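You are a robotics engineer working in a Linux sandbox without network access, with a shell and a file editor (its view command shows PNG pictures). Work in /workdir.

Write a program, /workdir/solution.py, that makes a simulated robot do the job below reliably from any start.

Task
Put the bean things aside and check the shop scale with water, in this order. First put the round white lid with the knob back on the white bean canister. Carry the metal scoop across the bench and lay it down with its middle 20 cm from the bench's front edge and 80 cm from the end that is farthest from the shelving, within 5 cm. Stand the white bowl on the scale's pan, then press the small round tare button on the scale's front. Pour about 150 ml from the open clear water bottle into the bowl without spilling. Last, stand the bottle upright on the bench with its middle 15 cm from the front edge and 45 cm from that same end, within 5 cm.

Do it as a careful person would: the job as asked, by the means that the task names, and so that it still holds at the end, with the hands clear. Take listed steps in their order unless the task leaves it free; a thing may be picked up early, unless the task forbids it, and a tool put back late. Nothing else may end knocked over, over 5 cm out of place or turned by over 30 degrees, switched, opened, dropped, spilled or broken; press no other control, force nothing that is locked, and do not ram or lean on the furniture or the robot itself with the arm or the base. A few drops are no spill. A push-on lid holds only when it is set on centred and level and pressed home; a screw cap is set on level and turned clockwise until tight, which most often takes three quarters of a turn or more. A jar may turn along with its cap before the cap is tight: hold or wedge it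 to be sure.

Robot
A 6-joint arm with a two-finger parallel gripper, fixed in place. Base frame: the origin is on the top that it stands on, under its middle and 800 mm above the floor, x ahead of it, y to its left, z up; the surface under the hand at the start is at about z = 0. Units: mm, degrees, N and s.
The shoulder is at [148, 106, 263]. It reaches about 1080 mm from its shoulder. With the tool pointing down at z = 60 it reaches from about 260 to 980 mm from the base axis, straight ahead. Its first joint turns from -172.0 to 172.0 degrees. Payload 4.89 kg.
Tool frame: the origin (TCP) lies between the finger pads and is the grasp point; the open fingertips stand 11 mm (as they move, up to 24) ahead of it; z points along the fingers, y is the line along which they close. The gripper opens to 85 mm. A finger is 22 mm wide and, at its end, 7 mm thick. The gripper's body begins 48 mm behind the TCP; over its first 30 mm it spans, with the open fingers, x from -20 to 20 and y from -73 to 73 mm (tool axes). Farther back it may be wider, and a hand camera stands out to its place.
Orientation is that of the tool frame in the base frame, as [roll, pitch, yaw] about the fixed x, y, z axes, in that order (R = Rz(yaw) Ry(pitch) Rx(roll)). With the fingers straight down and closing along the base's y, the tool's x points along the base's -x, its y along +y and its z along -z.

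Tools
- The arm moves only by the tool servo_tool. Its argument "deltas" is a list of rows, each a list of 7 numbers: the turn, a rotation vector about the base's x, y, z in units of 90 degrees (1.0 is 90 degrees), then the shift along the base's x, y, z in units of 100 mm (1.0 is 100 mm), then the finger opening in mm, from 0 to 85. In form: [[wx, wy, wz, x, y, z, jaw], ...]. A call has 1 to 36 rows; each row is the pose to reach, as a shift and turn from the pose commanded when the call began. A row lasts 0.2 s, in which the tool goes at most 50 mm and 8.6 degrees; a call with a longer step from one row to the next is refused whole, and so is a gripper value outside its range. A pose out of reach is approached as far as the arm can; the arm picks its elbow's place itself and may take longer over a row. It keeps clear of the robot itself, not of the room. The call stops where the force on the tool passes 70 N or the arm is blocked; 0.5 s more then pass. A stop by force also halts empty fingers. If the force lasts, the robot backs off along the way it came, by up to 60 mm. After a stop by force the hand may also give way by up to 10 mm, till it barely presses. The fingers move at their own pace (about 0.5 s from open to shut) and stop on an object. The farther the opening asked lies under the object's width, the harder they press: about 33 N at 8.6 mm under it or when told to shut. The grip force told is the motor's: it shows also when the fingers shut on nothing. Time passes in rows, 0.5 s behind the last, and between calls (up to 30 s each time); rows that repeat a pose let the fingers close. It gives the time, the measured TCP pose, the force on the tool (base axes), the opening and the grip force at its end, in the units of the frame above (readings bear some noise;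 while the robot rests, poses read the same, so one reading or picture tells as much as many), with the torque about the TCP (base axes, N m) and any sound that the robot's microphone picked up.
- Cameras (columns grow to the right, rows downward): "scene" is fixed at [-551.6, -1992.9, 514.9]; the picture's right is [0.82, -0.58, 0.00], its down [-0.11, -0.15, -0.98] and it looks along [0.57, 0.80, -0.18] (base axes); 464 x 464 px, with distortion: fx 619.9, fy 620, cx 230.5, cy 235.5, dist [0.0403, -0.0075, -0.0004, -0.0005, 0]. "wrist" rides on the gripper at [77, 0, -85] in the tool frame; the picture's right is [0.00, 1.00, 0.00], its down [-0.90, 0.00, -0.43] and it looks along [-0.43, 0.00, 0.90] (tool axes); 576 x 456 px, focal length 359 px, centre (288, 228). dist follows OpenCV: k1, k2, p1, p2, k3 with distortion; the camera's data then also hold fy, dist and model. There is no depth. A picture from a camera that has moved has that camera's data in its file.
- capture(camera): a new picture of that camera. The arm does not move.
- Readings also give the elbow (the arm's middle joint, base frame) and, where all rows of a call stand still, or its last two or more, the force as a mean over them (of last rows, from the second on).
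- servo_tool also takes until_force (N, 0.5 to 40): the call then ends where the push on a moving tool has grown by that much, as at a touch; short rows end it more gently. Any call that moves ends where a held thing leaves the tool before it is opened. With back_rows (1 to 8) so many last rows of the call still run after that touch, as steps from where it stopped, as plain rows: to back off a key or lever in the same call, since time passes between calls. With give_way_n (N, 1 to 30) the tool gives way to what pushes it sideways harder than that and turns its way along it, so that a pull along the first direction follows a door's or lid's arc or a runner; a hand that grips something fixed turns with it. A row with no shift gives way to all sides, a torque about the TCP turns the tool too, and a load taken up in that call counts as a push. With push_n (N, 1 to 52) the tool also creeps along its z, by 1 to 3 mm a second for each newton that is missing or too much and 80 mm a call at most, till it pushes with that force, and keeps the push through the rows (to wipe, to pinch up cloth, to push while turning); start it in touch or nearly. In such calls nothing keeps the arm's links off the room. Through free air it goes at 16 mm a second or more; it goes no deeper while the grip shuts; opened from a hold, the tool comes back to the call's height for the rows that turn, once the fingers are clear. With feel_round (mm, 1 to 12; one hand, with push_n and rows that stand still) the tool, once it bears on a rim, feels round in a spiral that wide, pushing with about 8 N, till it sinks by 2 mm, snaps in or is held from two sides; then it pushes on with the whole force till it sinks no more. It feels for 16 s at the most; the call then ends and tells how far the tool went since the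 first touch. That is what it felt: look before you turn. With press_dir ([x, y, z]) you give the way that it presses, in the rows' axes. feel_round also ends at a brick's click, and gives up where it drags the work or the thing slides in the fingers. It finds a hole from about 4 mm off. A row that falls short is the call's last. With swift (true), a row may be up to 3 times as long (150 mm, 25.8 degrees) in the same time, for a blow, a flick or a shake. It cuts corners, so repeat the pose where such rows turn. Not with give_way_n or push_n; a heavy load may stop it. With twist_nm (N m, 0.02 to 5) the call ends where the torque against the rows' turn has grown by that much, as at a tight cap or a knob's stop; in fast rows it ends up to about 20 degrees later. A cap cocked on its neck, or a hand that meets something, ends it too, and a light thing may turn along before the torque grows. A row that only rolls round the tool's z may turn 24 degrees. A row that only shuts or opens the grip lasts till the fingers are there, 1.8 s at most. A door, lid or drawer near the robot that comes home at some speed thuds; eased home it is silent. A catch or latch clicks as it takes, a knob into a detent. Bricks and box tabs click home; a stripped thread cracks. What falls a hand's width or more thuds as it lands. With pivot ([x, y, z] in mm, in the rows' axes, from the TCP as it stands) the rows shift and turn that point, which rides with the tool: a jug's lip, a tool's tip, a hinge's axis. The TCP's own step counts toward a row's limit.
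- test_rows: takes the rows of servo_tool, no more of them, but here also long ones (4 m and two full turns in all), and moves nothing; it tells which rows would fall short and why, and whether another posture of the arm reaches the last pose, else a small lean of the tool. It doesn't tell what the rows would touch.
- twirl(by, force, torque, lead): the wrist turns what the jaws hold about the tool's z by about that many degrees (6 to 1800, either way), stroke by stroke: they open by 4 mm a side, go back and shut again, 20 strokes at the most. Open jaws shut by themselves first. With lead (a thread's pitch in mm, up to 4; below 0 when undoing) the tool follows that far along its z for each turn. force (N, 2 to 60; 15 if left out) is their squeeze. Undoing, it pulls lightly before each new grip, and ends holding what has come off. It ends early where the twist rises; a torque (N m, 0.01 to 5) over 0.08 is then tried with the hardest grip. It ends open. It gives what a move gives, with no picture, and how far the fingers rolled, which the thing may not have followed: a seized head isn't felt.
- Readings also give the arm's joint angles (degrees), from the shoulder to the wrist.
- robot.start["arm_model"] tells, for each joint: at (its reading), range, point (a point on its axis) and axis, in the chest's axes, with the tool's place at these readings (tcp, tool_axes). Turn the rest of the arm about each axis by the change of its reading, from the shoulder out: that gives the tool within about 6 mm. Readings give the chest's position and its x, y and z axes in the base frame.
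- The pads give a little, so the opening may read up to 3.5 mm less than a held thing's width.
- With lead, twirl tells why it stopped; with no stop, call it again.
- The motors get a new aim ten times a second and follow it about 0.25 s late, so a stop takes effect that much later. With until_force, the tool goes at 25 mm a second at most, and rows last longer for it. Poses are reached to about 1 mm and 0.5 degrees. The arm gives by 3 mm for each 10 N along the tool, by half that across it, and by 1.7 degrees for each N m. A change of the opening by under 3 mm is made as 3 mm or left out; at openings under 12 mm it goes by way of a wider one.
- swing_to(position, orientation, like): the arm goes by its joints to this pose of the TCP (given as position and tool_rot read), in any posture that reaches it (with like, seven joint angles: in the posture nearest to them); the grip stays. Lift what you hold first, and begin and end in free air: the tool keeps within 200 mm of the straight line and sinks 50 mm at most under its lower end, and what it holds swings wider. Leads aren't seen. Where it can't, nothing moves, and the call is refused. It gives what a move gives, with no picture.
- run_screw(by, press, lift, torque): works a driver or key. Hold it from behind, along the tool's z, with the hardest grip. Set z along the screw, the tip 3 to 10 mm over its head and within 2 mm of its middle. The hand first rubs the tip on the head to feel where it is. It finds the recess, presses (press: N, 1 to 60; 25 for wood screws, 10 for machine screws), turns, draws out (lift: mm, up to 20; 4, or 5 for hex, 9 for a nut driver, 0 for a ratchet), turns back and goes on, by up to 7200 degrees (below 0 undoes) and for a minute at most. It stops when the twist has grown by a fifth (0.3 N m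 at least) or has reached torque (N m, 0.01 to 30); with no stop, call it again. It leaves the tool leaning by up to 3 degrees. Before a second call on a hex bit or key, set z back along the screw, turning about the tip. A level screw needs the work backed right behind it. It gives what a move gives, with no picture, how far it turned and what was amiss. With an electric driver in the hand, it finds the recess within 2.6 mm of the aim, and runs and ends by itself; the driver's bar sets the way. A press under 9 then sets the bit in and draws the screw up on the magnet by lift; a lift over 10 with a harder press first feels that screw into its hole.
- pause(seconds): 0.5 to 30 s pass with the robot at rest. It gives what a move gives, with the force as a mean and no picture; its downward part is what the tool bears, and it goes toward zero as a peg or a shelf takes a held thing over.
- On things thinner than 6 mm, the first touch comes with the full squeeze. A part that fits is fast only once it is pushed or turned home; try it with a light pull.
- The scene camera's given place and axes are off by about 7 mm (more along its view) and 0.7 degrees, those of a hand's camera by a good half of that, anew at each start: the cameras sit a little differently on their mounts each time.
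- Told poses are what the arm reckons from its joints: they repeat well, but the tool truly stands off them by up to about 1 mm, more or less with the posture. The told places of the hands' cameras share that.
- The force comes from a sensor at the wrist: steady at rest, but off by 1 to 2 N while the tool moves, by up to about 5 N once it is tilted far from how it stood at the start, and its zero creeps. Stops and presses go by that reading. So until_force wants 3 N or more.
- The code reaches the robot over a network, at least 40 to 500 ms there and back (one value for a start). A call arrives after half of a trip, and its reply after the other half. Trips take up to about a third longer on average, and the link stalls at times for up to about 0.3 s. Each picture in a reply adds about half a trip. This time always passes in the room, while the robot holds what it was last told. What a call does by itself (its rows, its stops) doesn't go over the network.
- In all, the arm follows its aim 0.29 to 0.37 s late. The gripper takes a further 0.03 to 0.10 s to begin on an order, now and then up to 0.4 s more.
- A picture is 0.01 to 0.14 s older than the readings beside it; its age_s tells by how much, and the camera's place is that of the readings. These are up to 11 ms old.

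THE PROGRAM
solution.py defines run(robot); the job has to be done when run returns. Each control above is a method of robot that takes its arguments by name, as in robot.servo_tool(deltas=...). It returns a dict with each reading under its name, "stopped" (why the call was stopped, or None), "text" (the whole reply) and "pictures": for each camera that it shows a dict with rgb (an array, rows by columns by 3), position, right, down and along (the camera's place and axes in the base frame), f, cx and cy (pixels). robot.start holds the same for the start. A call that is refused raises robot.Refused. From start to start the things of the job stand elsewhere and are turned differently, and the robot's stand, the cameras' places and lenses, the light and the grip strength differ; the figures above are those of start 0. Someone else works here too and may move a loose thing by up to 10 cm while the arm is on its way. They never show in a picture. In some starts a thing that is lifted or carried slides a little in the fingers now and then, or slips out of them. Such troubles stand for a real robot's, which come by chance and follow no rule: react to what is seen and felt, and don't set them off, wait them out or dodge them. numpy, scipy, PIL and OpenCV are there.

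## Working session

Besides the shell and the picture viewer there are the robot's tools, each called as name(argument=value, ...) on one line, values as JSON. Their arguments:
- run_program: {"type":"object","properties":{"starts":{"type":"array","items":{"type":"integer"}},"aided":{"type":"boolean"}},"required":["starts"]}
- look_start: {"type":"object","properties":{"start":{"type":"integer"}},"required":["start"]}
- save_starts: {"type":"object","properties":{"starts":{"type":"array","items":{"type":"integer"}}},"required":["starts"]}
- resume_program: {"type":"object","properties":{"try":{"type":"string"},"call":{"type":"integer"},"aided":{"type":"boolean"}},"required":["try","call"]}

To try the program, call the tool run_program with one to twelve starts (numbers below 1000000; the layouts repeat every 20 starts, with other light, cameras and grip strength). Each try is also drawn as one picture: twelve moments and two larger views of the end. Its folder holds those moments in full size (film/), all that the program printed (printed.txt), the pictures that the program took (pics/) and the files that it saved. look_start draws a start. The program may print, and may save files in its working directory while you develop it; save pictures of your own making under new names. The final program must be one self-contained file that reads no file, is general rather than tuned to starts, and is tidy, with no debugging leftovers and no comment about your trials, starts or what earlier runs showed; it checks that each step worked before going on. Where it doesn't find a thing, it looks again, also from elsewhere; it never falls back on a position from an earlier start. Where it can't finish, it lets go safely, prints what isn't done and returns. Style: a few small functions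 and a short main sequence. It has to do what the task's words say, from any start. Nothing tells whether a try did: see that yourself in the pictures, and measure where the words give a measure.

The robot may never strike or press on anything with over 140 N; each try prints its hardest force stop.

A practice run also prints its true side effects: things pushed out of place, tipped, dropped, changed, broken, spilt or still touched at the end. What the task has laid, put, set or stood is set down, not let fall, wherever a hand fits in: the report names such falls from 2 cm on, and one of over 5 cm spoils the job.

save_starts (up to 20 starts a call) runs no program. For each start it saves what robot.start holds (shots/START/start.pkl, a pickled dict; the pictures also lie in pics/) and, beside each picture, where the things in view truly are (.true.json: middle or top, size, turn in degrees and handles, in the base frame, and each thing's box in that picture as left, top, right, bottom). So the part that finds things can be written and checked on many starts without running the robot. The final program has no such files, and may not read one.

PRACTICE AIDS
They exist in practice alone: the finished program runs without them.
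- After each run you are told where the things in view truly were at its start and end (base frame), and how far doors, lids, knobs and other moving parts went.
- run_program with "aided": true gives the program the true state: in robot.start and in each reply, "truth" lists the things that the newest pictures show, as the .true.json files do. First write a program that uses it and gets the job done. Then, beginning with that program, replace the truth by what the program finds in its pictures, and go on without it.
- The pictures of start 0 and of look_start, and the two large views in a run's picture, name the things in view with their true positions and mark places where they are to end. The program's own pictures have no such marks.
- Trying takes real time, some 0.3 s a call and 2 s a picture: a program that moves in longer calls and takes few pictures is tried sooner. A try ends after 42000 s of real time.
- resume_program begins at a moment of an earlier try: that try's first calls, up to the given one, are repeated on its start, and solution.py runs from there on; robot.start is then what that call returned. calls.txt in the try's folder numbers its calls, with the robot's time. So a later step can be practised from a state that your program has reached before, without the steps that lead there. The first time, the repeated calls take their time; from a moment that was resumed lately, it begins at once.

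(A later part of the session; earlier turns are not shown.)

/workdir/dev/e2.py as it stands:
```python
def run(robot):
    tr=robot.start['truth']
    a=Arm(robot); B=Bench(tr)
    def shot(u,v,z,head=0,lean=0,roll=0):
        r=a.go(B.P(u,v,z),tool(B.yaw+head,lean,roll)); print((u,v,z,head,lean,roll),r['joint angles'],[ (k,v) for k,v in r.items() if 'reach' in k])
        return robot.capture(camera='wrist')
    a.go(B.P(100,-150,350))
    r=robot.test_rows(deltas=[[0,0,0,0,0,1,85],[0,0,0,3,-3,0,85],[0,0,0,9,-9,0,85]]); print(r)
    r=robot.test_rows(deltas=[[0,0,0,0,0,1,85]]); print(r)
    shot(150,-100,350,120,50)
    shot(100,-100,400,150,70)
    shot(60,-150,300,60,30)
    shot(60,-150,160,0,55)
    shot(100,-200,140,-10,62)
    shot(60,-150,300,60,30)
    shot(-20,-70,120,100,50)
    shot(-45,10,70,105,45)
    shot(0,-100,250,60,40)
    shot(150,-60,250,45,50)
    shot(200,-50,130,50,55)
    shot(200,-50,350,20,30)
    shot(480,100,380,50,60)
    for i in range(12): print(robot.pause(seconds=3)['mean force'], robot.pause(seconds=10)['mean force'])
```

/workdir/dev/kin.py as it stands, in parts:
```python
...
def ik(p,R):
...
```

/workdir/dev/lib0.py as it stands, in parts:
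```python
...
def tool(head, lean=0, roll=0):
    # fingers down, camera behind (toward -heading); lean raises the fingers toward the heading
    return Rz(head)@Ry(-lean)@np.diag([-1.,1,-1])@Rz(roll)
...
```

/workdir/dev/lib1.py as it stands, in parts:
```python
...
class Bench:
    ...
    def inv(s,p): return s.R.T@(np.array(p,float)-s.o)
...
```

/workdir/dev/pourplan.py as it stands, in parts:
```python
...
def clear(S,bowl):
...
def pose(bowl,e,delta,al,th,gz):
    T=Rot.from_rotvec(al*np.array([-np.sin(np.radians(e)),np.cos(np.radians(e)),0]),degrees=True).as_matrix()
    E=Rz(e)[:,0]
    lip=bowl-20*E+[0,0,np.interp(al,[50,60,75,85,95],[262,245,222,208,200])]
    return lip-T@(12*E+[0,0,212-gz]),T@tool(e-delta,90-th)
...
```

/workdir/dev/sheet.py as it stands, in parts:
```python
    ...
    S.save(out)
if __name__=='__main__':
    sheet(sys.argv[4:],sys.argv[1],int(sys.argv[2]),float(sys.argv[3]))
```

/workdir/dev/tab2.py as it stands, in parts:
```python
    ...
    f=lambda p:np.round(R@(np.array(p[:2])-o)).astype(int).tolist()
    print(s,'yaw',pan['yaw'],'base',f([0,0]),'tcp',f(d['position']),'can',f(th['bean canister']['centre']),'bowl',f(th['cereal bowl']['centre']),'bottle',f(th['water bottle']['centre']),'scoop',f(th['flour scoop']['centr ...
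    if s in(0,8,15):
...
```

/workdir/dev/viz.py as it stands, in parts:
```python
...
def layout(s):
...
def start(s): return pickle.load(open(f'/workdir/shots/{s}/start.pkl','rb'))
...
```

```bash
cd /workdir
python3 - <<'EOF'
import sys; sys.path.insert(0,'dev')
from viz import *
from kin import *
print({tuple(np.round(start(s)['chest position'])) for s in range(20)}, {tuple(np.round(start(s)['tool_rot'])) for s in range(20)})
print([j['range'] for j in start(0)['arm_model']['joints']] if 'joints' in start(0)['arm_model'] else start(0)['arm_model'])
for s in range(20):
    th,R,o,yaw=layout(s); sc=th['flour scoop']; c=np.array(sc['centre']); h=np.array(sc['handles'][0]); d=(h-c)[:2]; d/=np.linalg.norm(d); g=c[:2]+45*d-[60,0]
    rel=(np.degrees(np.arctan2(d[1],d[0])-np.arctan2(g[1],g[0]))+180)%360-180
    dist=lambda n: int(np.hypot(*(np.array(th[n]['centre'][:2])-[60,0])))
    print(s,yaw,'scoop r',int(np.hypot(*g)),'rel',int(rel),'lid',dist('lid132'),'bottle',dist('water bottle'),'start',start(s)['position'], 'hub',(R.T@([60,0,0]-o)+[-800,405,0])[:2].round())
EOF
```

```text
{(np.float64(-0.0), np.float64(-0.0), np.float64(263.0))} {(np.float64(-180.0), np.float64(0.0), np.float64(-180.0)), (np.float64(180.0), np.float64(0.0), np.float64(180.0)), (np.float64(180.0), np.float64(0.0), np.float64(-180.0)), (np.float64(-180.0), np.float64(0.0), np.float64(180.0))}
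{'at': [-39.81, -5.73, 0.0, 101.1, 95.31, 89.99, -39.73], 'range': [[-170.0, 170.0], [-95.0, 112.0], [0.0, 0.0], [2.0, 164.0], [-66.0, 273.0], [-170.0, 170.0], [-175.0, 175.0]], 'point': [[60.0, 0.0, 0.0], [148.4, 106.0, 0.0], [148.4, 106.0, 0.0], [31.9, 32.5, 422.9], [331.7, -217.3, 386.2], [413.0, -119.8, 386.2], [489.7, -183.7, 286.1]], 'axis': [[0.0, 0.0, 1.0], [0.6403, 0.7681, 0.0], [0.0, 0.0, 0.0], [0.6403, 0.7681, 0.0], [-0.6403, -0.7681, 0.0], [-0.7681, 0.6403, 0.001], [-0.0007, 0.0008, -1.0]], 'slides': [False, False, False, False, False, False, False], 'tcp': [489.6, -183.6, 144.1], 'tool_axes': [[-1.0, 0.0016, 0.0007], [0.0016, 1.0, 0.0008], [-0.0007, 0.0008, -1.0]]}
0 -45.0 scoop r 833 rel 168 lid 278 bottle 643 start [489.8, -183.2, 407.0] hub [-1127.   440.]
1 -45.0 scoop r 1020 rel 33 lid 278 bottle 567 start [262.5, -590.7, 322.6] hub [-1127.   440.]
2 -45.0 scoop r 755 rel 151 lid 294 bottle 616 start [526.5, -294.7, 353.2] hub [-1127.   390.]
3 0.0 scoop r 750 rel 32 lid 299 bottle 570 start [418.6, 154.9, 329.9] hub [-1110.   348.]
4 0.0 scoop r 775 rel -166 lid 299 bottle 578 start [552.5, -125.2, 350.0] hub [-1110.   348.]
5 -45.0 scoop r 943 rel 171 lid 278 bottle 502 start [279.6, -486.0, 382.3] hub [-1127.   440.]
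6 -45.0 scoop r 1025 rel -42 lid 278 bottle 598 start [392.9, -460.7, 323.6] hub [-1127.   440.]
7 0.0 scoop r 924 rel 61 lid 299 bottle 590 start [496.9, -346.9, 389.7] hub [-1110.   348.]
8 0.0 scoop r 848 rel -45 lid 299 bottle 305 start [565.3, 114.9, 303.9] hub [-1110.   348.]
9 -45.0 scoop r 1027 rel -26 lid 278 bottle 754 start [501.2, -301.8, 316.6] hub [-1128.   441.]
10 45.0 scoop r 892 rel -78 lid 299 bottle 474 start [247.2, 420.9, 408.6] hub [-1077.   306.]Traceback (most recent call last):
  File "<stdin>", line 10, in <module>
  File "<stdin>", line 9, in <lambda>
KeyError: 'lid132'
```

```bash
mkdir -p /workdir/src; cd /workdir; cat > src/a_arm.py <<'EOF'
"""Put the bean things aside, then check the shop scale with water.

Places are in the bench's frame: the origin is the front corner at the scale's end (the end
away from the shelving), x runs towards that end, y towards the wall and z up. A pose is
(x, y, z, heading, lean, roll): the tool leans from straight down towards its heading and is
then rolled about itself. Units are mm, degrees and N.
"""
import cv2
import numpy as np
from scipy.spatial.transform import Rotation

UP = np.array([0., 0., 1.])
HUB = np.array([60., 0., 263.])     # where the arm's first two axes meet, in the base frame
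TRAVEL = 330                        # at this height the hand and its load clear the things
ENOUGH_ROOM = 25


class Trouble(Exception):
    """A step did not go as it should."""


# ---------------------------------------------------------------- geometry

def unit(v):
    return v / np.linalg.norm(v, axis=-1, keepdims=True)


def toward(heading):
    return np.array([np.cos(np.radians(heading)), np.sin(np.radians(heading)), 0.])


def bearing(v):
    return np.degrees(np.arctan2(v[..., 1], v[..., 0]))


def wrap(angle):
    return (angle + 180) % 360 - 180


def turn(axis, angle):
    return Rotation.from_rotvec(axis * angle, degrees=True).as_matrix()


def apart(a, b):
    return np.hypot(a[0] - b[0], a[1] - b[1])


def pose_at(place, z, heading, lean=0, roll=0):
    return np.array([place[0], place[1], z, heading, lean, roll], float)


def shifted(pose, by):
    return pose + np.r_[by, 0, 0, 0]


def axes_of(pose):
    """The tool's x, y and z as columns, for one pose or for many."""
    angles = pose[..., 3:] * [1, -1, 1] + [0, 180, 0]
    return Rotation.from_euler('ZYZ', angles, degrees=True).as_matrix()


def pose_of(place, axes):
    lean = np.degrees(np.arccos(np.clip(-axes[2, 2], -1, 1)))
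    heading = bearing(axes[:, 2] if lean > 3 else -axes[:, 0])
    unrolled = axes_of(pose_at(place, 0, heading, lean))
    return np.r_[place, heading, lean, bearing(axes[:, 0] @ unrolled)]


def between(route, parts):
    """The route with each leg cut into so many parts."""
    return np.vstack([np.linspace(a, b, parts + 1)[1:] for a, b in zip(route, route[1:])])


# ---------------------------------------------------------------- the arm's shape and room

def posture(poses, hub):
    """Elbow, first wrist joint, wrist centre and the arm's left for each pose, and its slack."""
    along = axes_of(poses)[:, :, 2]
    wrist = poses[:, :3] - 242 * along - hub
    out = np.hypot(wrist[:, 0], wrist[:, 1])
    swing = bearing(wrist) - np.degrees(np.arcsin(np.minimum(133 / out, 1)))
    left = Rotation.from_euler('z', swing[:, None], degrees=True).apply([0, 1, 0])
    link = np.cross(along, left)
    joint = wrist - 133 * left - 100 * unit(link)
    span = np.linalg.norm(joint, axis=1, keepdims=True)
    run = (425 ** 2 - 392 ** 2 + span ** 2) / (2 * span)
    elbow = (run * joint + np.sqrt(np.maximum(425 ** 2 - run ** 2, 0)) * np.cross(joint, left)) / span
    slack = np.min([2 * (812 - span[:, 0]), span[:, 0] - 125, out - 170,
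                    100 * (np.linalg.norm(link, axis=1) - .3),
                    165 - abs(swing - poses[:, 3] + poses[:, 5])], axis=0)
    return elbow + hub, joint + hub, wrist + hub, left, slack


def balls(poses, hub, jaw, load):
    """Balls that cover forearm, hand and load: centres by ball and pose, and radii."""
    elbow, joint, wrist, left, _ = posture(poses, hub)
    axes = axes_of(poses)
    limbs = [(elbow, joint, 44, 10), (joint - 15 * left, joint + 133 * left, 44, 4),
             (joint + 133 * left, wrist, 44, 3), (wrist, poses[:, :3] - 100 * axes[:, :, 2], 42, 4)]
    hand = [(82, 0, -95, 28), *load]
    for side in (-1, 1):
        hand += [(0, side * (jaw / 2 + out), z, radius) for out, z, radius in
                 ((4, 8, 11), (8, -12, 12), (12, -35, 16))] + [(0, side * 52, -62, 22)]
    cover = [(centre, radius) for a, b, radius, count in limbs for centre in np.linspace(a, b, count)]
    cover += [(poses[:, :3] + axes @ ball[:3], ball[3]) for ball in hand]
    return np.array([centre for centre, _ in cover]), np.array([[radius] for _, radius in cover])


def room(poses, hub, solids, jaw, load=()):
    """The least gap along these poses, to the limits of the arm, the bench top and the solids.

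    A solid is an upright block with round corners: (place, heading, half sides, radius, top).
    """
    centres, radii = balls(poses, hub, jaw, load)
    own = len(radii) - len(load) - 8
    gaps = [posture(poses, hub)[-1].min(), (centres[:own, :, 2] - radii[:own]).min()]
    for place, heading, halves, radius, top in solids:
        local = (centres - [place[0], place[1], 0]) @ turn(UP, heading)
        beside = np.linalg.norm(np.maximum(abs(local[..., :2]) - halves, 0), axis=-1) - radius
        gaps.append((np.hypot(np.maximum(beside, 0), np.maximum(local[..., 2] - top, 0)) - radii).min())
    return min(gaps)


# ---------------------------------------------------------------- moving

class Arm:
    """The robot, commanded in the bench's frame (in its own until the bench is found)."""

    def __init__(self, robot):
        self.robot, self.jaw, self.reply = robot, 85, robot.start
        self.sounds = ''
        self.taken_at = None
        self.set_frame(np.zeros(3), 0)

    def set_frame(self, origin, heading):
        self.origin, self.heading, self.frame = origin, heading, turn(UP, heading)
        self.hub = self.from_base(HUB)
        self.pose = pose_of(*self.measured())

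    def from_base(self, place):
        return (np.asarray(place, float) - self.origin) @ self.frame

    def measured(self):
        axes = Rotation.from_euler('xyz', self.reply['tool_rot'], degrees=True).as_matrix()
        return self.from_base(self.reply['position']), self.frame.T @ axes

    def facing(self, place):
        return bearing(np.subtract(place[:2], self.hub[:2]))

    def body(self):
        """The robot's plate, column and pole as solids."""
        return [(self.from_base([0, 0, 0]), -self.heading, (150, 230), 0, 100),
                (self.hub, 0, (0, 0), 75, 340), (self.from_base([-90, -165, 0]), 0, (0, 0), 55, 900)]

    def rows(self, poses, place, axes):
        turns = Rotation.from_matrix(axes_of(poses) @ axes.T).as_rotvec(degrees=True)
        return [[*(self.frame @ w / 90), *(self.frame @ (p[:3] - place) / 100), self.jaw]
                for w, p in zip(turns, poses)]

    def reaches(self, poses):
        return 'would fall short' not in self.robot.test_rows(deltas=self.rows(poses, *self.measured()))

    def follow(self, poses, **guard):
        """Run through the poses, a row each. True if a guarded move ended at a touch."""
        start = self.measured()
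        for first in range(0, len(poses), 36):
            part = np.array(poses[first:first + 36])
            self.reply = self.robot.servo_tool(deltas=self.rows(part, *start), **guard)
            self.sounds += str(self.reply.get('heard') or '')
            short = any('out of reach' in key for key in self.reply)
            if short or self.reply['stopped']:
                place, axes = self.measured()
                miss = np.linalg.norm(part[:, :3] - place, axis=1) + 99 * abs(axes_of(part) - axes).sum((1, 2))
                self.pose = np.r_[place, part[miss.argmin(), 3:]]
                if short or not guard:
                    raise Trouble(self.reply['stopped'] or 'a pose was out of reach')
                return True
            self.pose, start = part[-1], (part[-1, :3], axes_of(part[-1]))
        return False

    def move(self, *route, pace=1., **guard):
        """Go through the poses in straight legs, easing in and out of each."""
        poses = []
        for a, b in zip((self.pose, *route), route):
            way = b - a
            spin = abs(way[3] - way[5]) + abs(way[4]) + abs(way[5]) * np.radians(max(abs(a[4]), abs(b[4])))
            count = int(np.ceil(1.5 * max(np.linalg.norm(way[:3]) / 45, spin / 7.5) / pace - .01))
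            poses += [a + way * t * t * (3 - 2 * t) for t in np.linspace(0, 1, count + 1)[1:]]
        return self.follow(poses, **guard) if poses else False

    def grip(self, jaw):
        self.jaw = jaw
        self.follow([self.pose] * 2)
        return self.reply['opening']

    def over(self, pose):
        """The pose at travelling height, drawn in as far as the arm's reach calls for."""
        top = pose_at(pose, max(pose[2], TRAVEL), *pose[3:])
        options = np.array([shifted(top, -pull * toward(self.facing(pose))) for pull in range(0, 200, 20)])
        return options[np.argmax(posture(options, self.hub)[-1] > ENOUGH_ROOM)]

    def way_to(self, pose):
        """The route up, across and down to a pose."""
        if apart(pose, self.pose) < 30 and abs(pose - self.pose)[3:].max() < 5:
            return [pose]
        return [self.over(self.pose), self.over(pose), pose]

    def choose(self, options, solids, jaw, load=()):
        """Of (cost, route) pairs, the cheapest route with room that the robot agrees to."""
        ranked = []
        for cost, route in options:
            poses = between([self.pose, *self.way_to(route[0]), *route[1:]], 4)
            gap = room(poses[3:], self.hub, solids + self.body(), jaw, load)
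            if gap > 0:
                ranked.append((cost - min(gap, ENOUGH_ROOM), len(ranked), route, poses))
        for _, _, route, poses in sorted(ranked)[:25]:
            if self.reaches(poses[np.linspace(0, len(poses) - 1, min(len(poses), 36)).astype(int)]):
                return route
        raise Trouble('there is no room for the arm')

EOF
python3 - <<'EOF'
exec(open('/workdir/src/a_arm.py').read())
import sys; sys.path.insert(0,'/workdir/dev'); import kin
rng=np.random.default_rng(0)
for i in range(5):
    p=np.r_[rng.uniform(300,700),rng.uniform(-300,300),rng.uniform(50,400),rng.uniform(-60,60),rng.uniform(0,70),rng.uniform(-90,90)]
    q,k=kin.ik(p[:3],kin.tool(*p[3:])); e,j,w,l,s=posture(p[None],HUB)
    print(abs(kin.tool(*p[3:])-axes_of(p)).max().round(6),(e[0]-k['elbow']).round(),(j[0]-k['w1']).round(),s.round(),q.round(),round(q[0]-p[3]+p[5]),(pose_of(p[:3],axes_of(p))-p).round(3))
EOF
```

```text
0.0 [ 0.  0. -1.] [-0.  0. -0.] [48.] [-15.  54. 132. 235. 125. 101.] 117 [ 0.  0.  0.  0. -0.  0.]
0.0 [ 1. -0. -0.] [ 0.  0. -0.] [-2.] [ -25.    7.  145.  170.   35. -158.] -167 [0. 0. 0. 0. 0. 0.]
0.0 [ 0. -0. -0.] [ 0.  0. -0.] [70.] [-37.  21. 124. 206.  92.   8.] 10 [ 0.  0.  0. -0.  0. -0.]
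0.0 [ 1.  0. -1.] [ 0.  0. -0.] [47.] [-14.  61. 156. 259. 112.  49.] 58 [ 0.  0.  0.  0.  0. -0.]
0.0 [-0. -0.  0.] [ 0.  0. -0.] [39.] [-47.  -6. 111.  89.  44. -84.] -78 [0. 0. 0. 0. 0. 0.]
```

```bash
cd /workdir; cat > src/c_job.py <<'EOF'

# ---------------------------------------------------------------- knowing where things are

def solids(things, *but):
    """What the arm has to keep clear of."""
    blocks = [((0, BENCH_DEPTH, 0), 0, (3000, 85), 0, 2000)]
    for name, spot in things.items():
        if name not in but:
            blocks += [(spot[:2] + offset, spot[3], halves, radius, spot[2] + top)
                       for offset, halves, radius, top in OUTLINES[name]]
    return blocks


def survey(arm, things, *needed):
    """Look over the bench, from further places while a needed thing has not been seen."""
    seen = {}
    for count, (ahead, y, z, heading, lean) in enumerate(VANTAGES):
        if count >= 2 and all(name in seen for name in needed):
            break
        arm.move(*arm.way_to(pose_at((arm.hub[0] + ahead, y), z, heading, lean)))
        view = View(arm)
        for name in OUTLINES:
            spot, score = find(view, name)
            if score > seen.get(name, 0):
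                things[name], seen[name] = spot, score
    for name in needed:
        if name not in seen:
            raise Trouble(f'the {name} cannot be seen')


def glance(arm, things, name):
    """Look for a thing near its last place from where the hand is. Returns how far off it was."""
    spot, score = find(View(arm), name, things[name])
    if score <= 0:
        return np.inf
    moved, things[name] = apart(spot, things[name]), spot
    return moved


def inspect(arm, things, name):
    """Look straight at a thing from above and return its place."""
    for _ in range(3):
        spot = things[name]
        top = spot[2] + OUTLINES[name][-1][-1]
        z = max(TRAVEL, top + 160)
        heading = arm.facing(spot)
        options = [(abs(lean) / 2, [pose_at(spot[:3] - toward(heading) * (z - top) * np.tan(np.radians(lean)),
                                            z, heading, lean)]) for lean in (0, -15, 15, 30, 40)]
        arm.jaw = 85
        arm.move(*arm.way_to(*arm.choose(options, solids(things), arm.jaw)))
        moved = glance(arm, things, name)
        if moved < 30:
            return things[name]
        if moved == np.inf:
            survey(arm, things, name)
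    raise Trouble(f'the {name} is not where it seemed to be')


# ---------------------------------------------------------------- taking and setting down

def take(arm, things, name, grasps):
    """Grip a thing and lift it. Returns where it stood and the pose it was gripped in."""
    jaw, squeeze, _ = GRIPS[name]
    for _ in range(4):
        spot = inspect(arm, things, name)
        *near, hold = arm.choose(grasps(arm, spot), solids(things, name), jaw)
        arm.move(*arm.way_to(near[0]))
        if glance(arm, things, name) < 12 and abs(wrap(things[name][3] - spot[3])) < 10:
            break
    else:
        raise Trouble(f'the {name} does not stay put')
    arm.jaw = jaw
    arm.move(*near[1:])
    if arm.move(hold, until_force=8):
        raise Trouble(f'the hand touched something on its way to the {name}')
    arm.grip(squeeze)
    check_hold(arm, name)
    arm.taken_at = hold
    arm.move(shifted(hold, 15 * UP), pace=.2)
    check_hold(arm, name)
    arm.move(arm.over(hold), pace=.6)
    check_hold(arm, name)
    return spot, hold


def check_hold(arm, name):
    least, most = GRIPS[name][2]
    if not least < arm.reply['opening'] < most or arm.reply['gripper_force'] < 3:
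        raise Trouble(f'the {name} is not in the fingers')


def lower(arm, pose):
    """Bring the load to just over a pose and lower it until it rests."""
    arm.move(*arm.way_to(shifted(pose, 30 * UP)), pace=.6)
    if not arm.move(shifted(pose, -12 * UP), pace=.2, until_force=4):
        raise Trouble('nothing was felt under the load')


def let_go(arm, jaw):
    """Open the fingers and draw the hand away."""
    arm.grip(jaw)
    arm.taken_at = None
    away = shifted(arm.pose, -45 * axes_of(arm.pose)[:, 2] * (arm.pose[4] > 45) + 15 * UP)
    arm.move(away, shifted(away, 45 * UP), arm.over(away), pace=.7)


def placings(arm, spot, hold, goal, nudges=((0, 0),)):
    """Ways to set down at a goal the thing that was gripped at a spot, turned as it suits."""
    for heading in arm.facing(goal) + hold[5] + np.arange(-150, 151, 15):
        for nudge in nudges:
            place = goal + np.r_[nudge, 0] + turn(UP, heading - hold[3]) @ (hold[:3] - spot[:3])
            cost = abs(heading - hold[5] - arm.facing(goal)) / 20 + np.hypot(*nudge) / 2
            yield cost, [np.r_[place, heading, hold[4:]]]


def load_of(name, spot, hold):
    """The balls that cover a held thing, in the tool's frame."""
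    return [(*(spot[:3] + turn(UP, spot[3]) @ (x, 0, z) - hold[:3]) @ axes_of(hold), radius)
            for x, z, radius in BULKS[name]]


def carry(arm, things, name, spot, hold, goal, nudges=((0, 0),)):
    """Set the held thing down at a goal and check that it is there."""
    others = solids(things, name, *['scale'] * (goal[2] > 0))
    pose, = arm.choose(placings(arm, spot, hold, goal, nudges), others, GRIPS[name][0], load_of(name, spot, hold))
    lower(arm, pose)
    check_hold(arm, name)
    let_go(arm, GRIPS[name][0])
    things[name] = np.r_[goal, spot[3] + pose[3] - hold[3]]
    if apart(inspect(arm, things, name), goal) > 35 or things[name][2] != goal[2]:
        raise Trouble(f'the {name} is not at its place')


# ---------------------------------------------------------------- the steps

def lid_grasps(arm, spot):
    for swing in range(-90, 91, 15):
        for lean in (0, -12):
            hold = pose_at(spot, spot[2] + KNOB_GRIP, arm.facing(spot) + swing, lean)
            yield abs(swing) / 20 + abs(lean), [shifted(hold, 70 * UP), shifted(hold, 30 * UP), hold]


def close_canister(arm, things):
    survey(arm, things, 'lid', 'canister')
    inspect(arm, things, 'canister')
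    spot, hold = take(arm, things, 'lid', lid_grasps)
    goal = np.r_[things['canister'][:2], LID_SEAT]
    pose, = arm.choose(placings(arm, spot, hold, goal), solids(things, 'lid', 'canister'), 50,
                       load_of('lid', spot, hold))
    DEV(arm, things, 'lid', pose)
    pose[:2] = things['canister'][:2]
    lower(arm, pose)
    arm.sounds = ''
    for _ in range(8):
        arm.move(shifted(pose_of(*arm.measured()), -2.5 * UP))
        if 'snap' in arm.sounds or arm.reply['force'][2] > 45:
            break
    print('  lid', arm.sounds, arm.reply['force'], arm.reply['position'][2])
    let_go(arm, 50)
    things['lid'] = np.r_[things['canister'][:2], LID_SEAT, 0]
    inspect(arm, things, 'lid')


def scoop_grasps(arm, spot):
    neck = spot[:3] + 45 * toward(spot[3])
    facing = arm.facing(neck)
    for line in facing + wrap(spot[3] - facing + np.array([0, 180])):
        leans = [(line, 0)] + [(facing + swing, lean) for lean in (12, 20, 28, 36) for swing in range(-45, 46, 15)]
        for heading, lean in leans:
            across = axes_of(pose_at(neck, 0, heading, lean)).T @ toward(line)
            roll = heading - line + wrap(bearing(-across) - heading + line)
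            hold = pose_at(neck, 32, heading, lean, roll)
            back = -axes_of(hold)[:, 2]
            yield (lean / 2 + 30 * abs(axes_of(hold)[2, 1]) + abs(line - facing) / 30,
                   [shifted(hold, 90 * back), shifted(hold, 40 * back), hold])


def move_scoop(arm, things):
    survey(arm, things, 'scoop')
    spot, hold = take(arm, things, 'scoop', scoop_grasps)
    carry(arm, things, 'scoop', spot, hold, SCOOP_GOAL, NUDGES)


def bowl_grasps(arm, spot):
    for heading in arm.facing(spot) + np.arange(-180, 181, 15):
        for roll in (-90, 90):
            hold = pose_at(spot[:3] - 73 * toward(heading), spot[2] + 68, heading, 18, roll)
            back = -axes_of(hold)[:, 2]
            yield (abs(heading - arm.facing(spot)) / 30 + abs(heading - roll - arm.facing(spot)) / 30,
                   [shifted(hold, depth * back) for depth in (90, 40, 4)])


def place_bowl(arm, things):
    survey(arm, things, 'bowl', 'scale')
    pan = inspect(arm, things, 'scale')[:3] + PAN
    spot, hold = take(arm, things, 'bowl', bowl_grasps)
    carry(arm, things, 'bowl', spot, hold, pan)


def read_scale(arm, things, lean=BOTTLE_LEAN, load=()):
    """Go to where the hand's camera sees the display beside whatever is held, and read it."""
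    display = things['scale'][:3] + DISPLAY
    for distance in (330, 290, 370):
        options = []
        for sight in (65, 55, 45):
            pose = pose_at(display, 0, sight - 27, lean)
            camera = display - distance * toward(sight)
            options.append((abs(sight - 65) / 3, [np.r_[camera - axes_of(pose) @ (77, 0, -85), pose[3:]]]))
        arm.move(*arm.way_to(*arm.choose(options, solids(things, 'bottle'), arm.jaw, load)), pace=.6)
        grams = read_display(View(arm), display)
        if grams is not None:
            return grams
    raise Trouble('the display cannot be read')


def presses(arm, button):
    for heading in arm.facing(button) + np.arange(-10, 41, 10):
        for lean in (30, 40, 50):
            pose = pose_at(button, 0, heading, lean)
            along = axes_of(pose)[:, 2]
            pose[5] = wrap(2 * bearing(np.cross(along, PANEL) @ axes_of(pose))) / 2
            pose[:3] = button - 24 * along + 7 * unit(PANEL - PANEL @ along * along)
            yield (60 * (1 + PANEL @ along),
                   [shifted(pose, 60 * PANEL - 40 * along), shifted(pose, 15 * PANEL), shifted(pose, -10 * PANEL)])


def tare(arm, things):
    print('  before', read_scale(arm, things))
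    button = inspect(arm, things, 'scale')[:3] + BUTTON
    start, near, pressed = arm.choose(presses(arm, button), solids(things, 'scale'), 0)
    arm.jaw = 0
    arm.move(*arm.way_to(start))
    glance(arm, things, 'scale')
    arm.move(near)
    arm.sounds = ''
    arm.move(pressed, pace=.15, until_force=3)
    print('  button', arm.sounds, (arm.measured()[0] - pressed[:3]) @ PANEL, arm.reply['force'])
    arm.move(near, start)
    arm.jaw = 85
    if read_scale(arm, things) != 0:
        raise Trouble('the scale does not show zero')


def bottle_grasps(arm, spot):
    for swing in range(-135, 136, 15):
        for lean, short in ((BOTTLE_LEAN, 6), (55, 10)):
            heading = arm.facing(spot) + swing
            hold = pose_at(spot[:3] - short * toward(heading), 98, heading, lean)
            near = shifted(hold, -35 * toward(heading))
            yield abs(swing) / 20 + BOTTLE_LEAN - lean, [shifted(near, 200 * UP), near, hold]


def pouring(bowl, spot, hold, direction, askew):
    """The tool's pose as a function of the bottle's tilt, with the lip kept over the bowl."""
    upright = axes_of(pose_at(bowl, 0, direction - askew, hold[4]))
    lip = 12 * toward(direction) + turn(UP, direction - askew - hold[3]) @ (spot[:3] + 212 * UP - hold[:3])

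    def at(tilt):
        back = np.interp(tilt, (0, 50), (130, 20))
        rise = np.interp(tilt, (0, 50, 60, 75, 85, 95), (245, 163, 145, 122, 108, 100))
        tip = turn(toward(direction + 90), tilt)
        return pose_of(bowl[:3] + rise * UP - back * toward(direction) - tip @ lip, tip @ upright)
    return at


def pour_once(arm, things, spot, hold, tilt):
    """Tip the bottle slowly to a tilt, let it run out to that level, and right it again."""
    ways = {(direction, askew): pouring(things['bowl'], spot, hold, direction, askew)
            for direction in (95, 85, 75, 65) for askew in (70, 60, 80)}
    options = [(abs(direction - 95) / 3 + abs(askew - 70) / 3, [at(t) for t in (0, 30, 60, 95)])
               for (direction, askew), at in ways.items()]
    route = arm.choose(options, solids(things, 'bottle', 'bowl'), 64, load_of('bottle', spot, hold))
    at = next(at for at, (_, option) in zip(ways.values(), options) if option is route)
    arm.move(*arm.way_to(at(0)), pace=.6)
    DEV(arm, things, 'pour', at)
    try:
        arm.follow([at(t) for t in np.r_[np.linspace(0, tilt - 14, 20)[1:], np.linspace(tilt - 14, tilt, 18)[1:]]])
        arm.robot.pause(seconds=8)
        DEV(arm, things, 'pouring', at)
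    finally:
        arm.follow([at(t) for t in np.linspace(tilt, 0, 22)[1:]])
    check_hold(arm, 'bottle')


def pour(arm, things):
    survey(arm, things, 'bottle', 'bowl')
    inspect(arm, things, 'bowl')
    spot, hold = take(arm, things, 'bottle', bottle_grasps)
    load = load_of('bottle', spot, hold)
    DEV(arm, things, 'weigh', hold)
    for tilt in TILTS:
        pour_once(arm, things, spot, hold, tilt)
        read_scale(arm, things, hold[4], load)
    carry(arm, things, 'bottle', spot, hold, BOTTLE_GOAL, NUDGES)


def find_bench(arm, things):
    """Pan the hand's camera over the room from close to the robot, and take up the bench's frame."""
    lookout = pose_at((350, 0), 550, 0)
    arm.move(pose_at(lookout, max(arm.pose[2], TRAVEL), 0), lookout)
    views = []
    for heading in (-55, 0, 55):
        arm.move(pose_at(lookout, 550, heading))
        views.append(View(arm))
    arm.move(lookout)
    arm.set_frame(*fit_bench(views))


def recover(arm):
    """Put back what is still held, open the hand and raise it."""
    if arm.taken_at is not None and arm.reply['opening'] > max(arm.jaw, 0) + 2:
        lower(arm, arm.taken_at)
    let_go(arm, min(85, max(arm.reply['opening'] + 30, arm.jaw)))


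STEPS = [(find_bench, 'finding the bench'), (close_canister, 'putting the lid on the canister'),
         (move_scoop, 'carrying the scoop across'), (place_bowl, 'standing the bowl on the scale'),
         (tare, 'taring the scale'), (pour, 'pouring the water and standing the bottle down')]


def run(robot):
    arm, things = Arm(robot), {}
    for number, (step, title) in enumerate(STEPS):
        for _ in range(3):
            try:
                step(arm, things)
                break
            except (Trouble, robot.Refused) as trouble:
                print(f'While {title}: {trouble}.')
                recover(arm)
        else:
            print('Not done:', '; '.join(title for _, title in STEPS[number:]))
            return
EOF
cat > src/b_const.py <<'EOF'

# ---------------------------------------------------------------- the things

BENCH_DEPTH = 800
SCOOP_GOAL = np.array([-800., 200., 0.])
BOTTLE_GOAL = np.array([-450., 150., 0.])
NUDGES = ((0, 0), (20, 0), (-20, 0), (0, 20), (0, -20))

# A thing's spot is (x, y, height of its foot, heading); the scale's lies under its tare button.
BUTTON, PAN, DISPLAY = np.array([[0., 0., 66.], [-71., 156., 105.], [-61., 286., 383.]])
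PANEL = np.array([0., -.51, .86])
KNOB_GRIP, LID_SEAT, BOTTLE_LEAN = 51, 106, 63

# Blocks that enclose a thing: offset, half sides, corner radius, height.
OUTLINES = {
    'canister': [((0, 0), (0, 0), 64, 120)],
    'lid': [((0, 0), (0, 0), 66, 24), ((0, 0), (0, 0), 11, 44)],
    'scoop': [((0, 0), (75, 0), 38, 41)],
    'bowl': [((0, 0), (0, 0), 75, 68)],
    'bottle': [((0, 0), (0, 0), 32, 165), ((0, 0), (0, 0), 16, 213)],
    'stamp': [((0, 0), (0, 0), 22, 78)],
    'scale': [((-61, 305), (75, 25), 0, 430), ((-61, 170), (160, 125), 0, 105), ((-61, 10), (160, 40), 0, 66)],
}
# Balls that enclose a carried thing: place along its heading, height, radius.
BULKS = {
    'lid': [(0, 20, 50)],
    'scoop': [(-80, 20, 38), (-30, 20, 38), (40, 25, 14), (100, 25, 14)],
    'bowl': [(0, 50, 70)],
    'bottle': [(0, 28, 36), (0, 75, 34), (0, 120, 34), (0, 160, 26), (0, 200, 16)],
}
# Opening to approach with, opening to ask for, and the openings that mean it is held.
GRIPS = {'lid': (50, 0, (10, 26)), 'scoop': (45, 0, (9, 26)), 'bowl': (40, 0, (2, 14)), 'bottle': (85, 50, (53, 66))}
# Survey poses: distance from the arm's hub along the bench, y, z, heading, lean.
VANTAGES = [(300, 300, 540, 0, -15), (620, 300, 480, 0, 0), (520, 480, 500, 20, -10),
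            (520, 150, 500, -20, -10), (330, 400, 500, 60, -10), (330, 250, 500, -60, -10)]
EOF
cat > dev/aid.py <<'EOF'

# ---- practice shim
import pickle, sys
LOG=[]; STATE={'truth':[], 'known':{}}
TILTS=(70,77,82,86)
def true_frame(truth):
    pan=[t for t in truth if t['name']=='shop scale pan']
    if pan: return np.array([*pan[0]['top'][:2],0])-turn(UP,pan[0]['yaw'])@[-190,633,0], pan[0]['yaw']
def true_spots(arm,truth):
    out={}
    for t in truth:
        n={'bean canister':'canister','flour scoop':'scoop','cereal bowl':'bowl','water bottle':'bottle','shop scale tare button':'scale'}.get(t['name'])
        if t['name']=='lid' and abs(t['size'][0]-132)<8: n='lid'
        if 'stamp' in t['name']: n='stamp'
        if not n: continue
        c=arm.from_base(t['centre']); h=0; foot=t.get('foot_top_z',[0])[0]
        if n=='scoop': h=bearing(arm.from_base(t['handles'][0])-c)
        out[n]=np.array([c[0],c[1],0 if foot<50 else LID_SEAT if n=='lid' else 105,h,t.get('tilt',0),foot])
    return out
class View:
    def __init__(s,arm,camera='wrist'):
        r=arm.robot.capture(camera=camera); s.truth=r['truth']; STATE['truth']+=s.truth; s.arm=arm
        s.spots=true_spots(arm,s.truth); f=sys._getframe(1); tag=[]
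        while f.f_code.co_name!='run': tag.append(f.f_code.co_name+(':'+f.f_locals['name'] if f.f_code.co_name=='glance' else '')); f=f.f_back
        LOG.append(dict(tag='<'.join(tag),camera=camera,truth=s.truth,pose=arm.pose.copy(),origin=arm.origin,heading=arm.heading,jaw=arm.reply['opening'],time=arm.reply['time_s'],meta={k:v for k,v in r['pictures'][camera].items() if k!='rgb'},png=cv2.imencode('.png',r['pictures'][camera]['rgb'])[1].tobytes()))
        pickle.dump(LOG[-1],open('log.pkl','ab'))
        if arm.origin.any():
            for n,p in s.spots.items():
                k=STATE['known'].get(n)
                if k is not None and n!=STATE.get('held') and (apart(k,p)>4 or abs(k[4]-p[4])>3): print('   moved',n,np.round(p-k).astype(int),'at',len(LOG)-1,LOG[-1]['tag'],round(arm.reply['time_s']))
                STATE['known'][n]=p
def find(view,name,near=None):
    return (view.spots[name][:4],1) if name in view.spots else (None,0)
def fit_bench(views): return true_frame(STATE['truth'])
def read_display(view,place): return 0
def DEV(arm,things,what,x):
    if what=='lid':
        e=toward(x[3])
        for d in (shifted(x,50*e+170*UP),shifted(x,60*e+60*UP)):
            arm.move(*arm.way_to(d),pace=.6); glance(arm,things,'canister')
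    if what=='weigh': print('  weight',arm.robot.pause(seconds=1)['mean force'],arm.reply['opening'],np.round(x))
    if what=='pouring' and not STATE.get('shown'): STATE['shown']=1
_take=take
def take(arm,things,name,grasps):
    STATE['held']=None
    r=_take(arm,things,name,grasps); STATE['held']=name; STATE['known'].pop(name,None)
    print(name,'held',arm.reply['opening'],np.round(r[1]).astype(int),round(arm.reply['time_s'])); return r
_lower=lower
def lower(arm,pose):
    _lower(arm,pose); print('  touch',round(arm.measured()[0][2]-pose[2],1),arm.reply['opening'],np.round(pose[3:]).astype(int))
EOF
cat > dev/mock.py <<'EOF'
import sys,time; sys.path.insert(0,'/workdir/dev')
import viz
G={}
exec(open('/workdir/src/a_arm.py').read()+open('/workdir/src/b_const.py').read()+open('/workdir/src/c_job.py').read()+open('/workdir/dev/aid.py').read().replace("pickle.dump(LOG[-1],open('log.pkl','ab'))",""),G)
globals().update(G)
class Mock:
    class Refused(Exception): pass
    def __init__(s,k):
        s.start=dict(viz.start(k)); s.p=np.array(s.start['position']); s.R=Rotation.from_euler('xyz',s.start['tool_rot'],degrees=True).as_matrix(); s.t=0; s.calls=0
        th,R,o,yaw=viz.layout(k); th.setdefault('lid132',dict(name='lid',centre=list(o+R@[-57,103,22]),size=[132,132,44],foot_top_z=[0,44])); th['stamp']=dict(name='stamp',centre=list(o+R@[320,-77,39]))
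        s.th={t['name'] if n!='lid132' else 'L':dict(t) for n,t in th.items()}; s.open=85; s.held=None
    def reply(s,**k): return dict(position=s.p,tool_rot=Rotation.from_matrix(s.R).as_euler('xyz',degrees=True),stopped=k.get('stopped'),opening=s.open,gripper_force=20,force=[0,0,0],time_s=s.t,heard='snap')
    def servo_tool(s,deltas,until_force=None):
        d=np.array(deltas); s.calls+=1; assert len(d)<=36
        Rs=Rotation.from_rotvec(np.vstack([[0,0,0],d[:,:3]])*90,degrees=True); st=np.degrees((Rs[1:]*Rs[:-1].inv()).magnitude()).max(); sp=np.linalg.norm(np.diff(np.vstack([[0,0,0],d[:,3:6]]),axis=0),axis=1).max()*100
        assert st<8.6 and sp<50,(st,sp)
        s.p=s.p+100*d[-1,3:6]; s.R=Rs[-1].as_matrix()@s.R; s.t+=.2*len(d)+.5; jaw=d[-1,6]
        if jaw<s.open-1 and len(d)==2 and s.held is None and s.p[2]<120:
            n=min(('L','flour scoop','cereal bowl','water bottle'),key=lambda n:abs(apart(s.th[n]['centre'],s.p)-{'cereal bowl':73,'flour scoop':45}.get(n,0))); s.held=n; s.open={'L':21,'flour scoop':18,'cereal bowl':5,'water bottle':57}[n]
            s.rel=[(np.array(x)-s.p)@s.R for x in [s.th[n]['centre']]+s.th[n].get('handles',[])]
        elif s.held is None or jaw>s.open: s.held=None; s.open=jaw
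        if s.held:
            t=s.th[s.held]; t['centre'],*t['handles']=[s.p+s.R@x for x in s.rel]; t['foot_top_z']=[t['centre'][2]-t['size'][2]/2]
        return s.reply(stopped='touch' if until_force and until_force<5 else None)
    def test_rows(s,deltas): assert len(deltas)<=36; return {}
    def pause(s,seconds): s.t+=seconds; return {'mean force':0}
    def capture(s,camera): return dict(truth=list(s.th.values()),pictures={camera:dict(rgb=np.zeros((2,2,3),np.uint8))})
if __name__=='__main__':
  for k in map(int,sys.argv[1:]):
    G['STATE'].update(truth=[],known={}); G['LOG'].clear(); out=[]; G['print']=lambda *a: out.append(' '.join(map(str,a))) if not str(a[0]).startswith(('  weight','  before','  button','  lid','   moved')) else 0
    t=time.time(); m=Mock(k); G['run'](m); print(k,' | '.join(out).replace('held','').replace('touch -12.0',''),'T',round(m.t),m.calls,len(G['LOG']),round(time.time()-t,1))
EOF
python3 dev/mock.py $(seq 0 19) | sed 's/  */ /g'
```

```text
Traceback (most recent call last):
  File "/workdir/dev/mock.py", line 31, in <module>
    t=time.time(); m=Mock(k); G['run'](m); print(k,' | '.join(out).replace('held','').replace('touch -12.0',''),'T',round(m.t),m.calls,len(G['LOG']),round(time.time()-t,1))
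                              ~~~~~~~~^^^
  File "<string>", line 581, in run
  File "<string>", line 436, in move_scoop
  File "<string>", line 379, in carry
TypeError: can't multiply sequence by non-int of type 'numpy.bool'
```

```bash
cd /workdir; sed -i "s/others = solids(things, name, \*\['scale'\] \* (goal\[2\] > 0))/others = solids(things, name, 'scale' if goal[2] > 0 else None)/" src/c_job.py; python3 dev/mock.py $(seq 0 19) | sed 's/  */ /g'
```

```text
0 lid 21 [-857 508 51 14 0 0] 33 | 21 [7 0 0] | scoop 18 [-356 122 32 -34 0 0] 67 | 18 [-81 0 0] | bowl 5 [-523 419 72 80 18 90] 107 | 5 [71 18 90] | bottle 57 [-554 161 98 -26 63 0] 173 | 57 [-23 63 0] T 300 91 36 1.0
1 lid 21 [-857 508 51 14 0 0] 36 | 21 [6 0 0] | scoop 18 [-151 141 32 -32 36 -55] 72 | 18 [-91 36 -55] | bowl 5 [-557 430 72 81 18 90] 115 | 5 [71 18 90] | bottle 57 [-624 172 98 -149 63 0] 187 | 57 [-23 63 0] T 321 93 36 1.3
2 lid 21 [-857 508 51 23 0 0] 34 | 21 [10 0 0] | scoop 18 [-415 139 32 -48 0 0] 69 | 18 [-75 0 0] | bowl 5 [-444 455 72 102 18 90] 107 | 5 [74 18 90] | bottle 57 [-578 124 98 -41 63 0] 173 | 57 [-20 63 0] T 301 91 36 1.1
3 lid 21 [-857 508 51 32 0 0] 31 | 21 [18 0 0] | scoop 18 [-385 153 32 18 0 0] 65 | 18 [-26 0 0] | bowl 5 [-479 456 72 75 18 90] 103 | 5 [77 18 90] | bottle 57 [-632 39 98 43 63 0] 173 | 57 [-17 63 0] T 303 91 36 1.1
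4 lid 21 [-857 508 51 32 0 0] 31 | 21 [16 0 0] | scoop 18 [-352 182 32 1 0 0] 65 | 18 [-26 0 0] | bowl 5 [-473 440 72 120 18 90] 104 | 5 [77 18 90] | bottle 57 [-575 144 98 -51 63 0] 172 | 57 [-17 63 0] T 300 91 36 1.0
5 lid 21 [-857 508 51 14 0 0] 35 | 21 [4 0 0] | scoop 18 [-253 84 32 -37 12 -6] 68 | 18 [-88 12 -6] | bowl 5 [-510 563 72 -38 18 -90] 111 | 5 [ -4 18 -90] | bottle 57 [-634 341 98 79 63 0] 181 | 57 [-23 63 0] T 308 91 36 1.1
6 lid 21 [-857 508 51 14 0 0] 35 | 21 [8 0 0] | scoop 18 [-160 100 32 -34 36 33] 73 | 18 [-94 36 33] | bowl 5 [-469 454 72 82 18 90] 119 | 5 [71 18 90] | bottle 57 [-613 131 98 -137 63 0] 189 | 57 [-23 63 0] T 322 92 36 1.0
7 lid 21 [-857 508 51 32 0 0] 32 | 21 [8 0 0] | scoop 18 [-204 163 32 33 12 -17] 68 | 18 [-42 12 -17] | bowl 5 [-525 565 72 -30 18 -90] 109 | 5 [ 2 18 -90] | bottle 57 [-521 403 98 -100 63 0] 180 | 57 [-17 63 0] T 311 92 36 1.1
8 lid 21 [-857 508 51 32 0 0] 32 | 21 [16 0 0] | scoop 18 [-305 80 32 -64 0 0] 67 | 18 [-26 0 0] | bowl 5 [-470 446 72 120 18 90] 105 | 5 [77 18 90] | bottle 57 [-810 349 98 62 55 0] 174 | 57 [-17 55 0] T 303 92 36 1.0
9 lid 21 [-858 509 51 14 0 0] 34 | 21 [16 0 0] | scoop 18 [-153 114 32 -34 36 14] 71 | 18 [-82 36 14] | bowl 5 [-548 435 72 66 18 90] 116 | 5 [71 18 90] | bottle 57 [-485 58 98 -31 63 0] 182 | 57 [-23 63 0] T 310 91 36 1.0
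10 While putting the lid on the canister: there is no room for the arm. | While putting the lid on the canister: there is no room for the arm. | While putting the lid on the canister: there is no room for the arm. | Not done: putting the lid on the canister; carrying the scoop across; standing the bowl on the scale; taring the scale; pouring the water and standing the bottle down T 53 23 15 0.2
11 lid 21 [-857 508 51 32 0 0] 32 | 21 [17 0 0] | scoop 18 [-340 135 32 13 0 0] 67 | 18 [-26 0 0] | bowl 5 [-459 454 72 90 18 90] 105 | 5 [77 18 90] | bottle 57 [-599 100 98 -71 63 0] 173 | 57 [-17 63 0] T 302 92 36 1.0
12 lid 21 [-857 508 51 24 0 0] 34 | 21 [18 0 0] | scoop 18 [-443 85 32 13 0 0] 70 | 18 [-75 0 0] | bowl 5 [-483 457 72 72 18 90] 111 | 5 [74 18 90] | bottle 57 [-586 316 98 68 63 0] 178 | 57 [-20 63 0] T 305 91 36 1.0
13 lid 21 [-858 507 51 37 -12 0] 35 | 21 [ 27 -12 0] | While putting the lid on the canister: there is no room for the arm. | While putting the lid on the canister: the lid is not in the fingers. | While putting the lid on the canister: the lid is not in the fingers. | Not done: putting the lid on the canister; carrying the scoop across; standing the bowl on the scale; taring the scale; pouring the water and standing the bottle down T 118 46 20 0.2
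14 lid 21 [-858 507 51 8 0 0] 35 | 21 [13 0 0] | scoop 18 [-369 182 32 36 0 0] 69 | 18 [-15 0 0] | bowl 5 [-494 428 72 129 18 90] 107 | 5 [74 18 90] | bottle 57 [-580 250 98 76 63 0] 177 | 57 [-19 63 0] T 304 91 36 1.0
15 lid 21 [-857 508 51 8 0 0] 35 | 21 [13 0 0] | scoop 18 [-250 34 32 8 12 5] 69 | 18 [-70 12 5] | bowl 5 [-560 421 72 85 18 90] 111 | 5 [74 18 90] | bottle 57 [-594 39 98 -49 63 0] 178 | 57 [-20 63 0] T 308 92 36 1.0
16 lid 21 [-858 509 51 14 0 0] 35 | 21 [7 0 0] | scoop 18 [-340 77 32 -22 0 0] 69 | 18 [-36 0 0] | bowl 5 [-470 455 72 82 18 90] 107 | 5 [71 18 90] | bottle 57 [-633 267 98 -125 63 0] 176 | 57 [-23 63 0] T 309 92 36 1.0
17 lid 21 [-858 507 51 23 0 0] 33 | 21 [20 0 0] | scoop 18 [-276 73 32 25 12 -16] 69 | 18 [-91 12 -16] | bowl 5 [-501 465 72 57 18 90] 113 | 5 [74 18 90] | bottle 57 [-574 232 98 75 63 0] 182 | 57 [-19 63 0] T 309 91 36 1.0
18 lid 21 [-858 507 51 23 0 0] 33 | 21 [8 0 0] | scoop 18 [-274 89 32 -24 0 0] 67 | 18 [-75 0 0] | bowl 5 [-531 425 72 85 18 90] 107 | 5 [74 18 90] | bottle 57 [-581 125 98 -41 63 0] 174 | 57 [-19 63 0] T 302 91 36 1.0
19 lid 21 [-858 507 51 23 0 0] 34 | 21 [14 0 0] | scoop 18 [-382 83 32 -52 0 0] 68 | 18 [-15 0 0] | bowl 5 [-516 432 72 86 18 90] 105 | 5 [74 18 90] | bottle 57 [-569 103 98 -57 63 0] 173 | 57 [-19 63 0] T 301 91 36 1.1
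```

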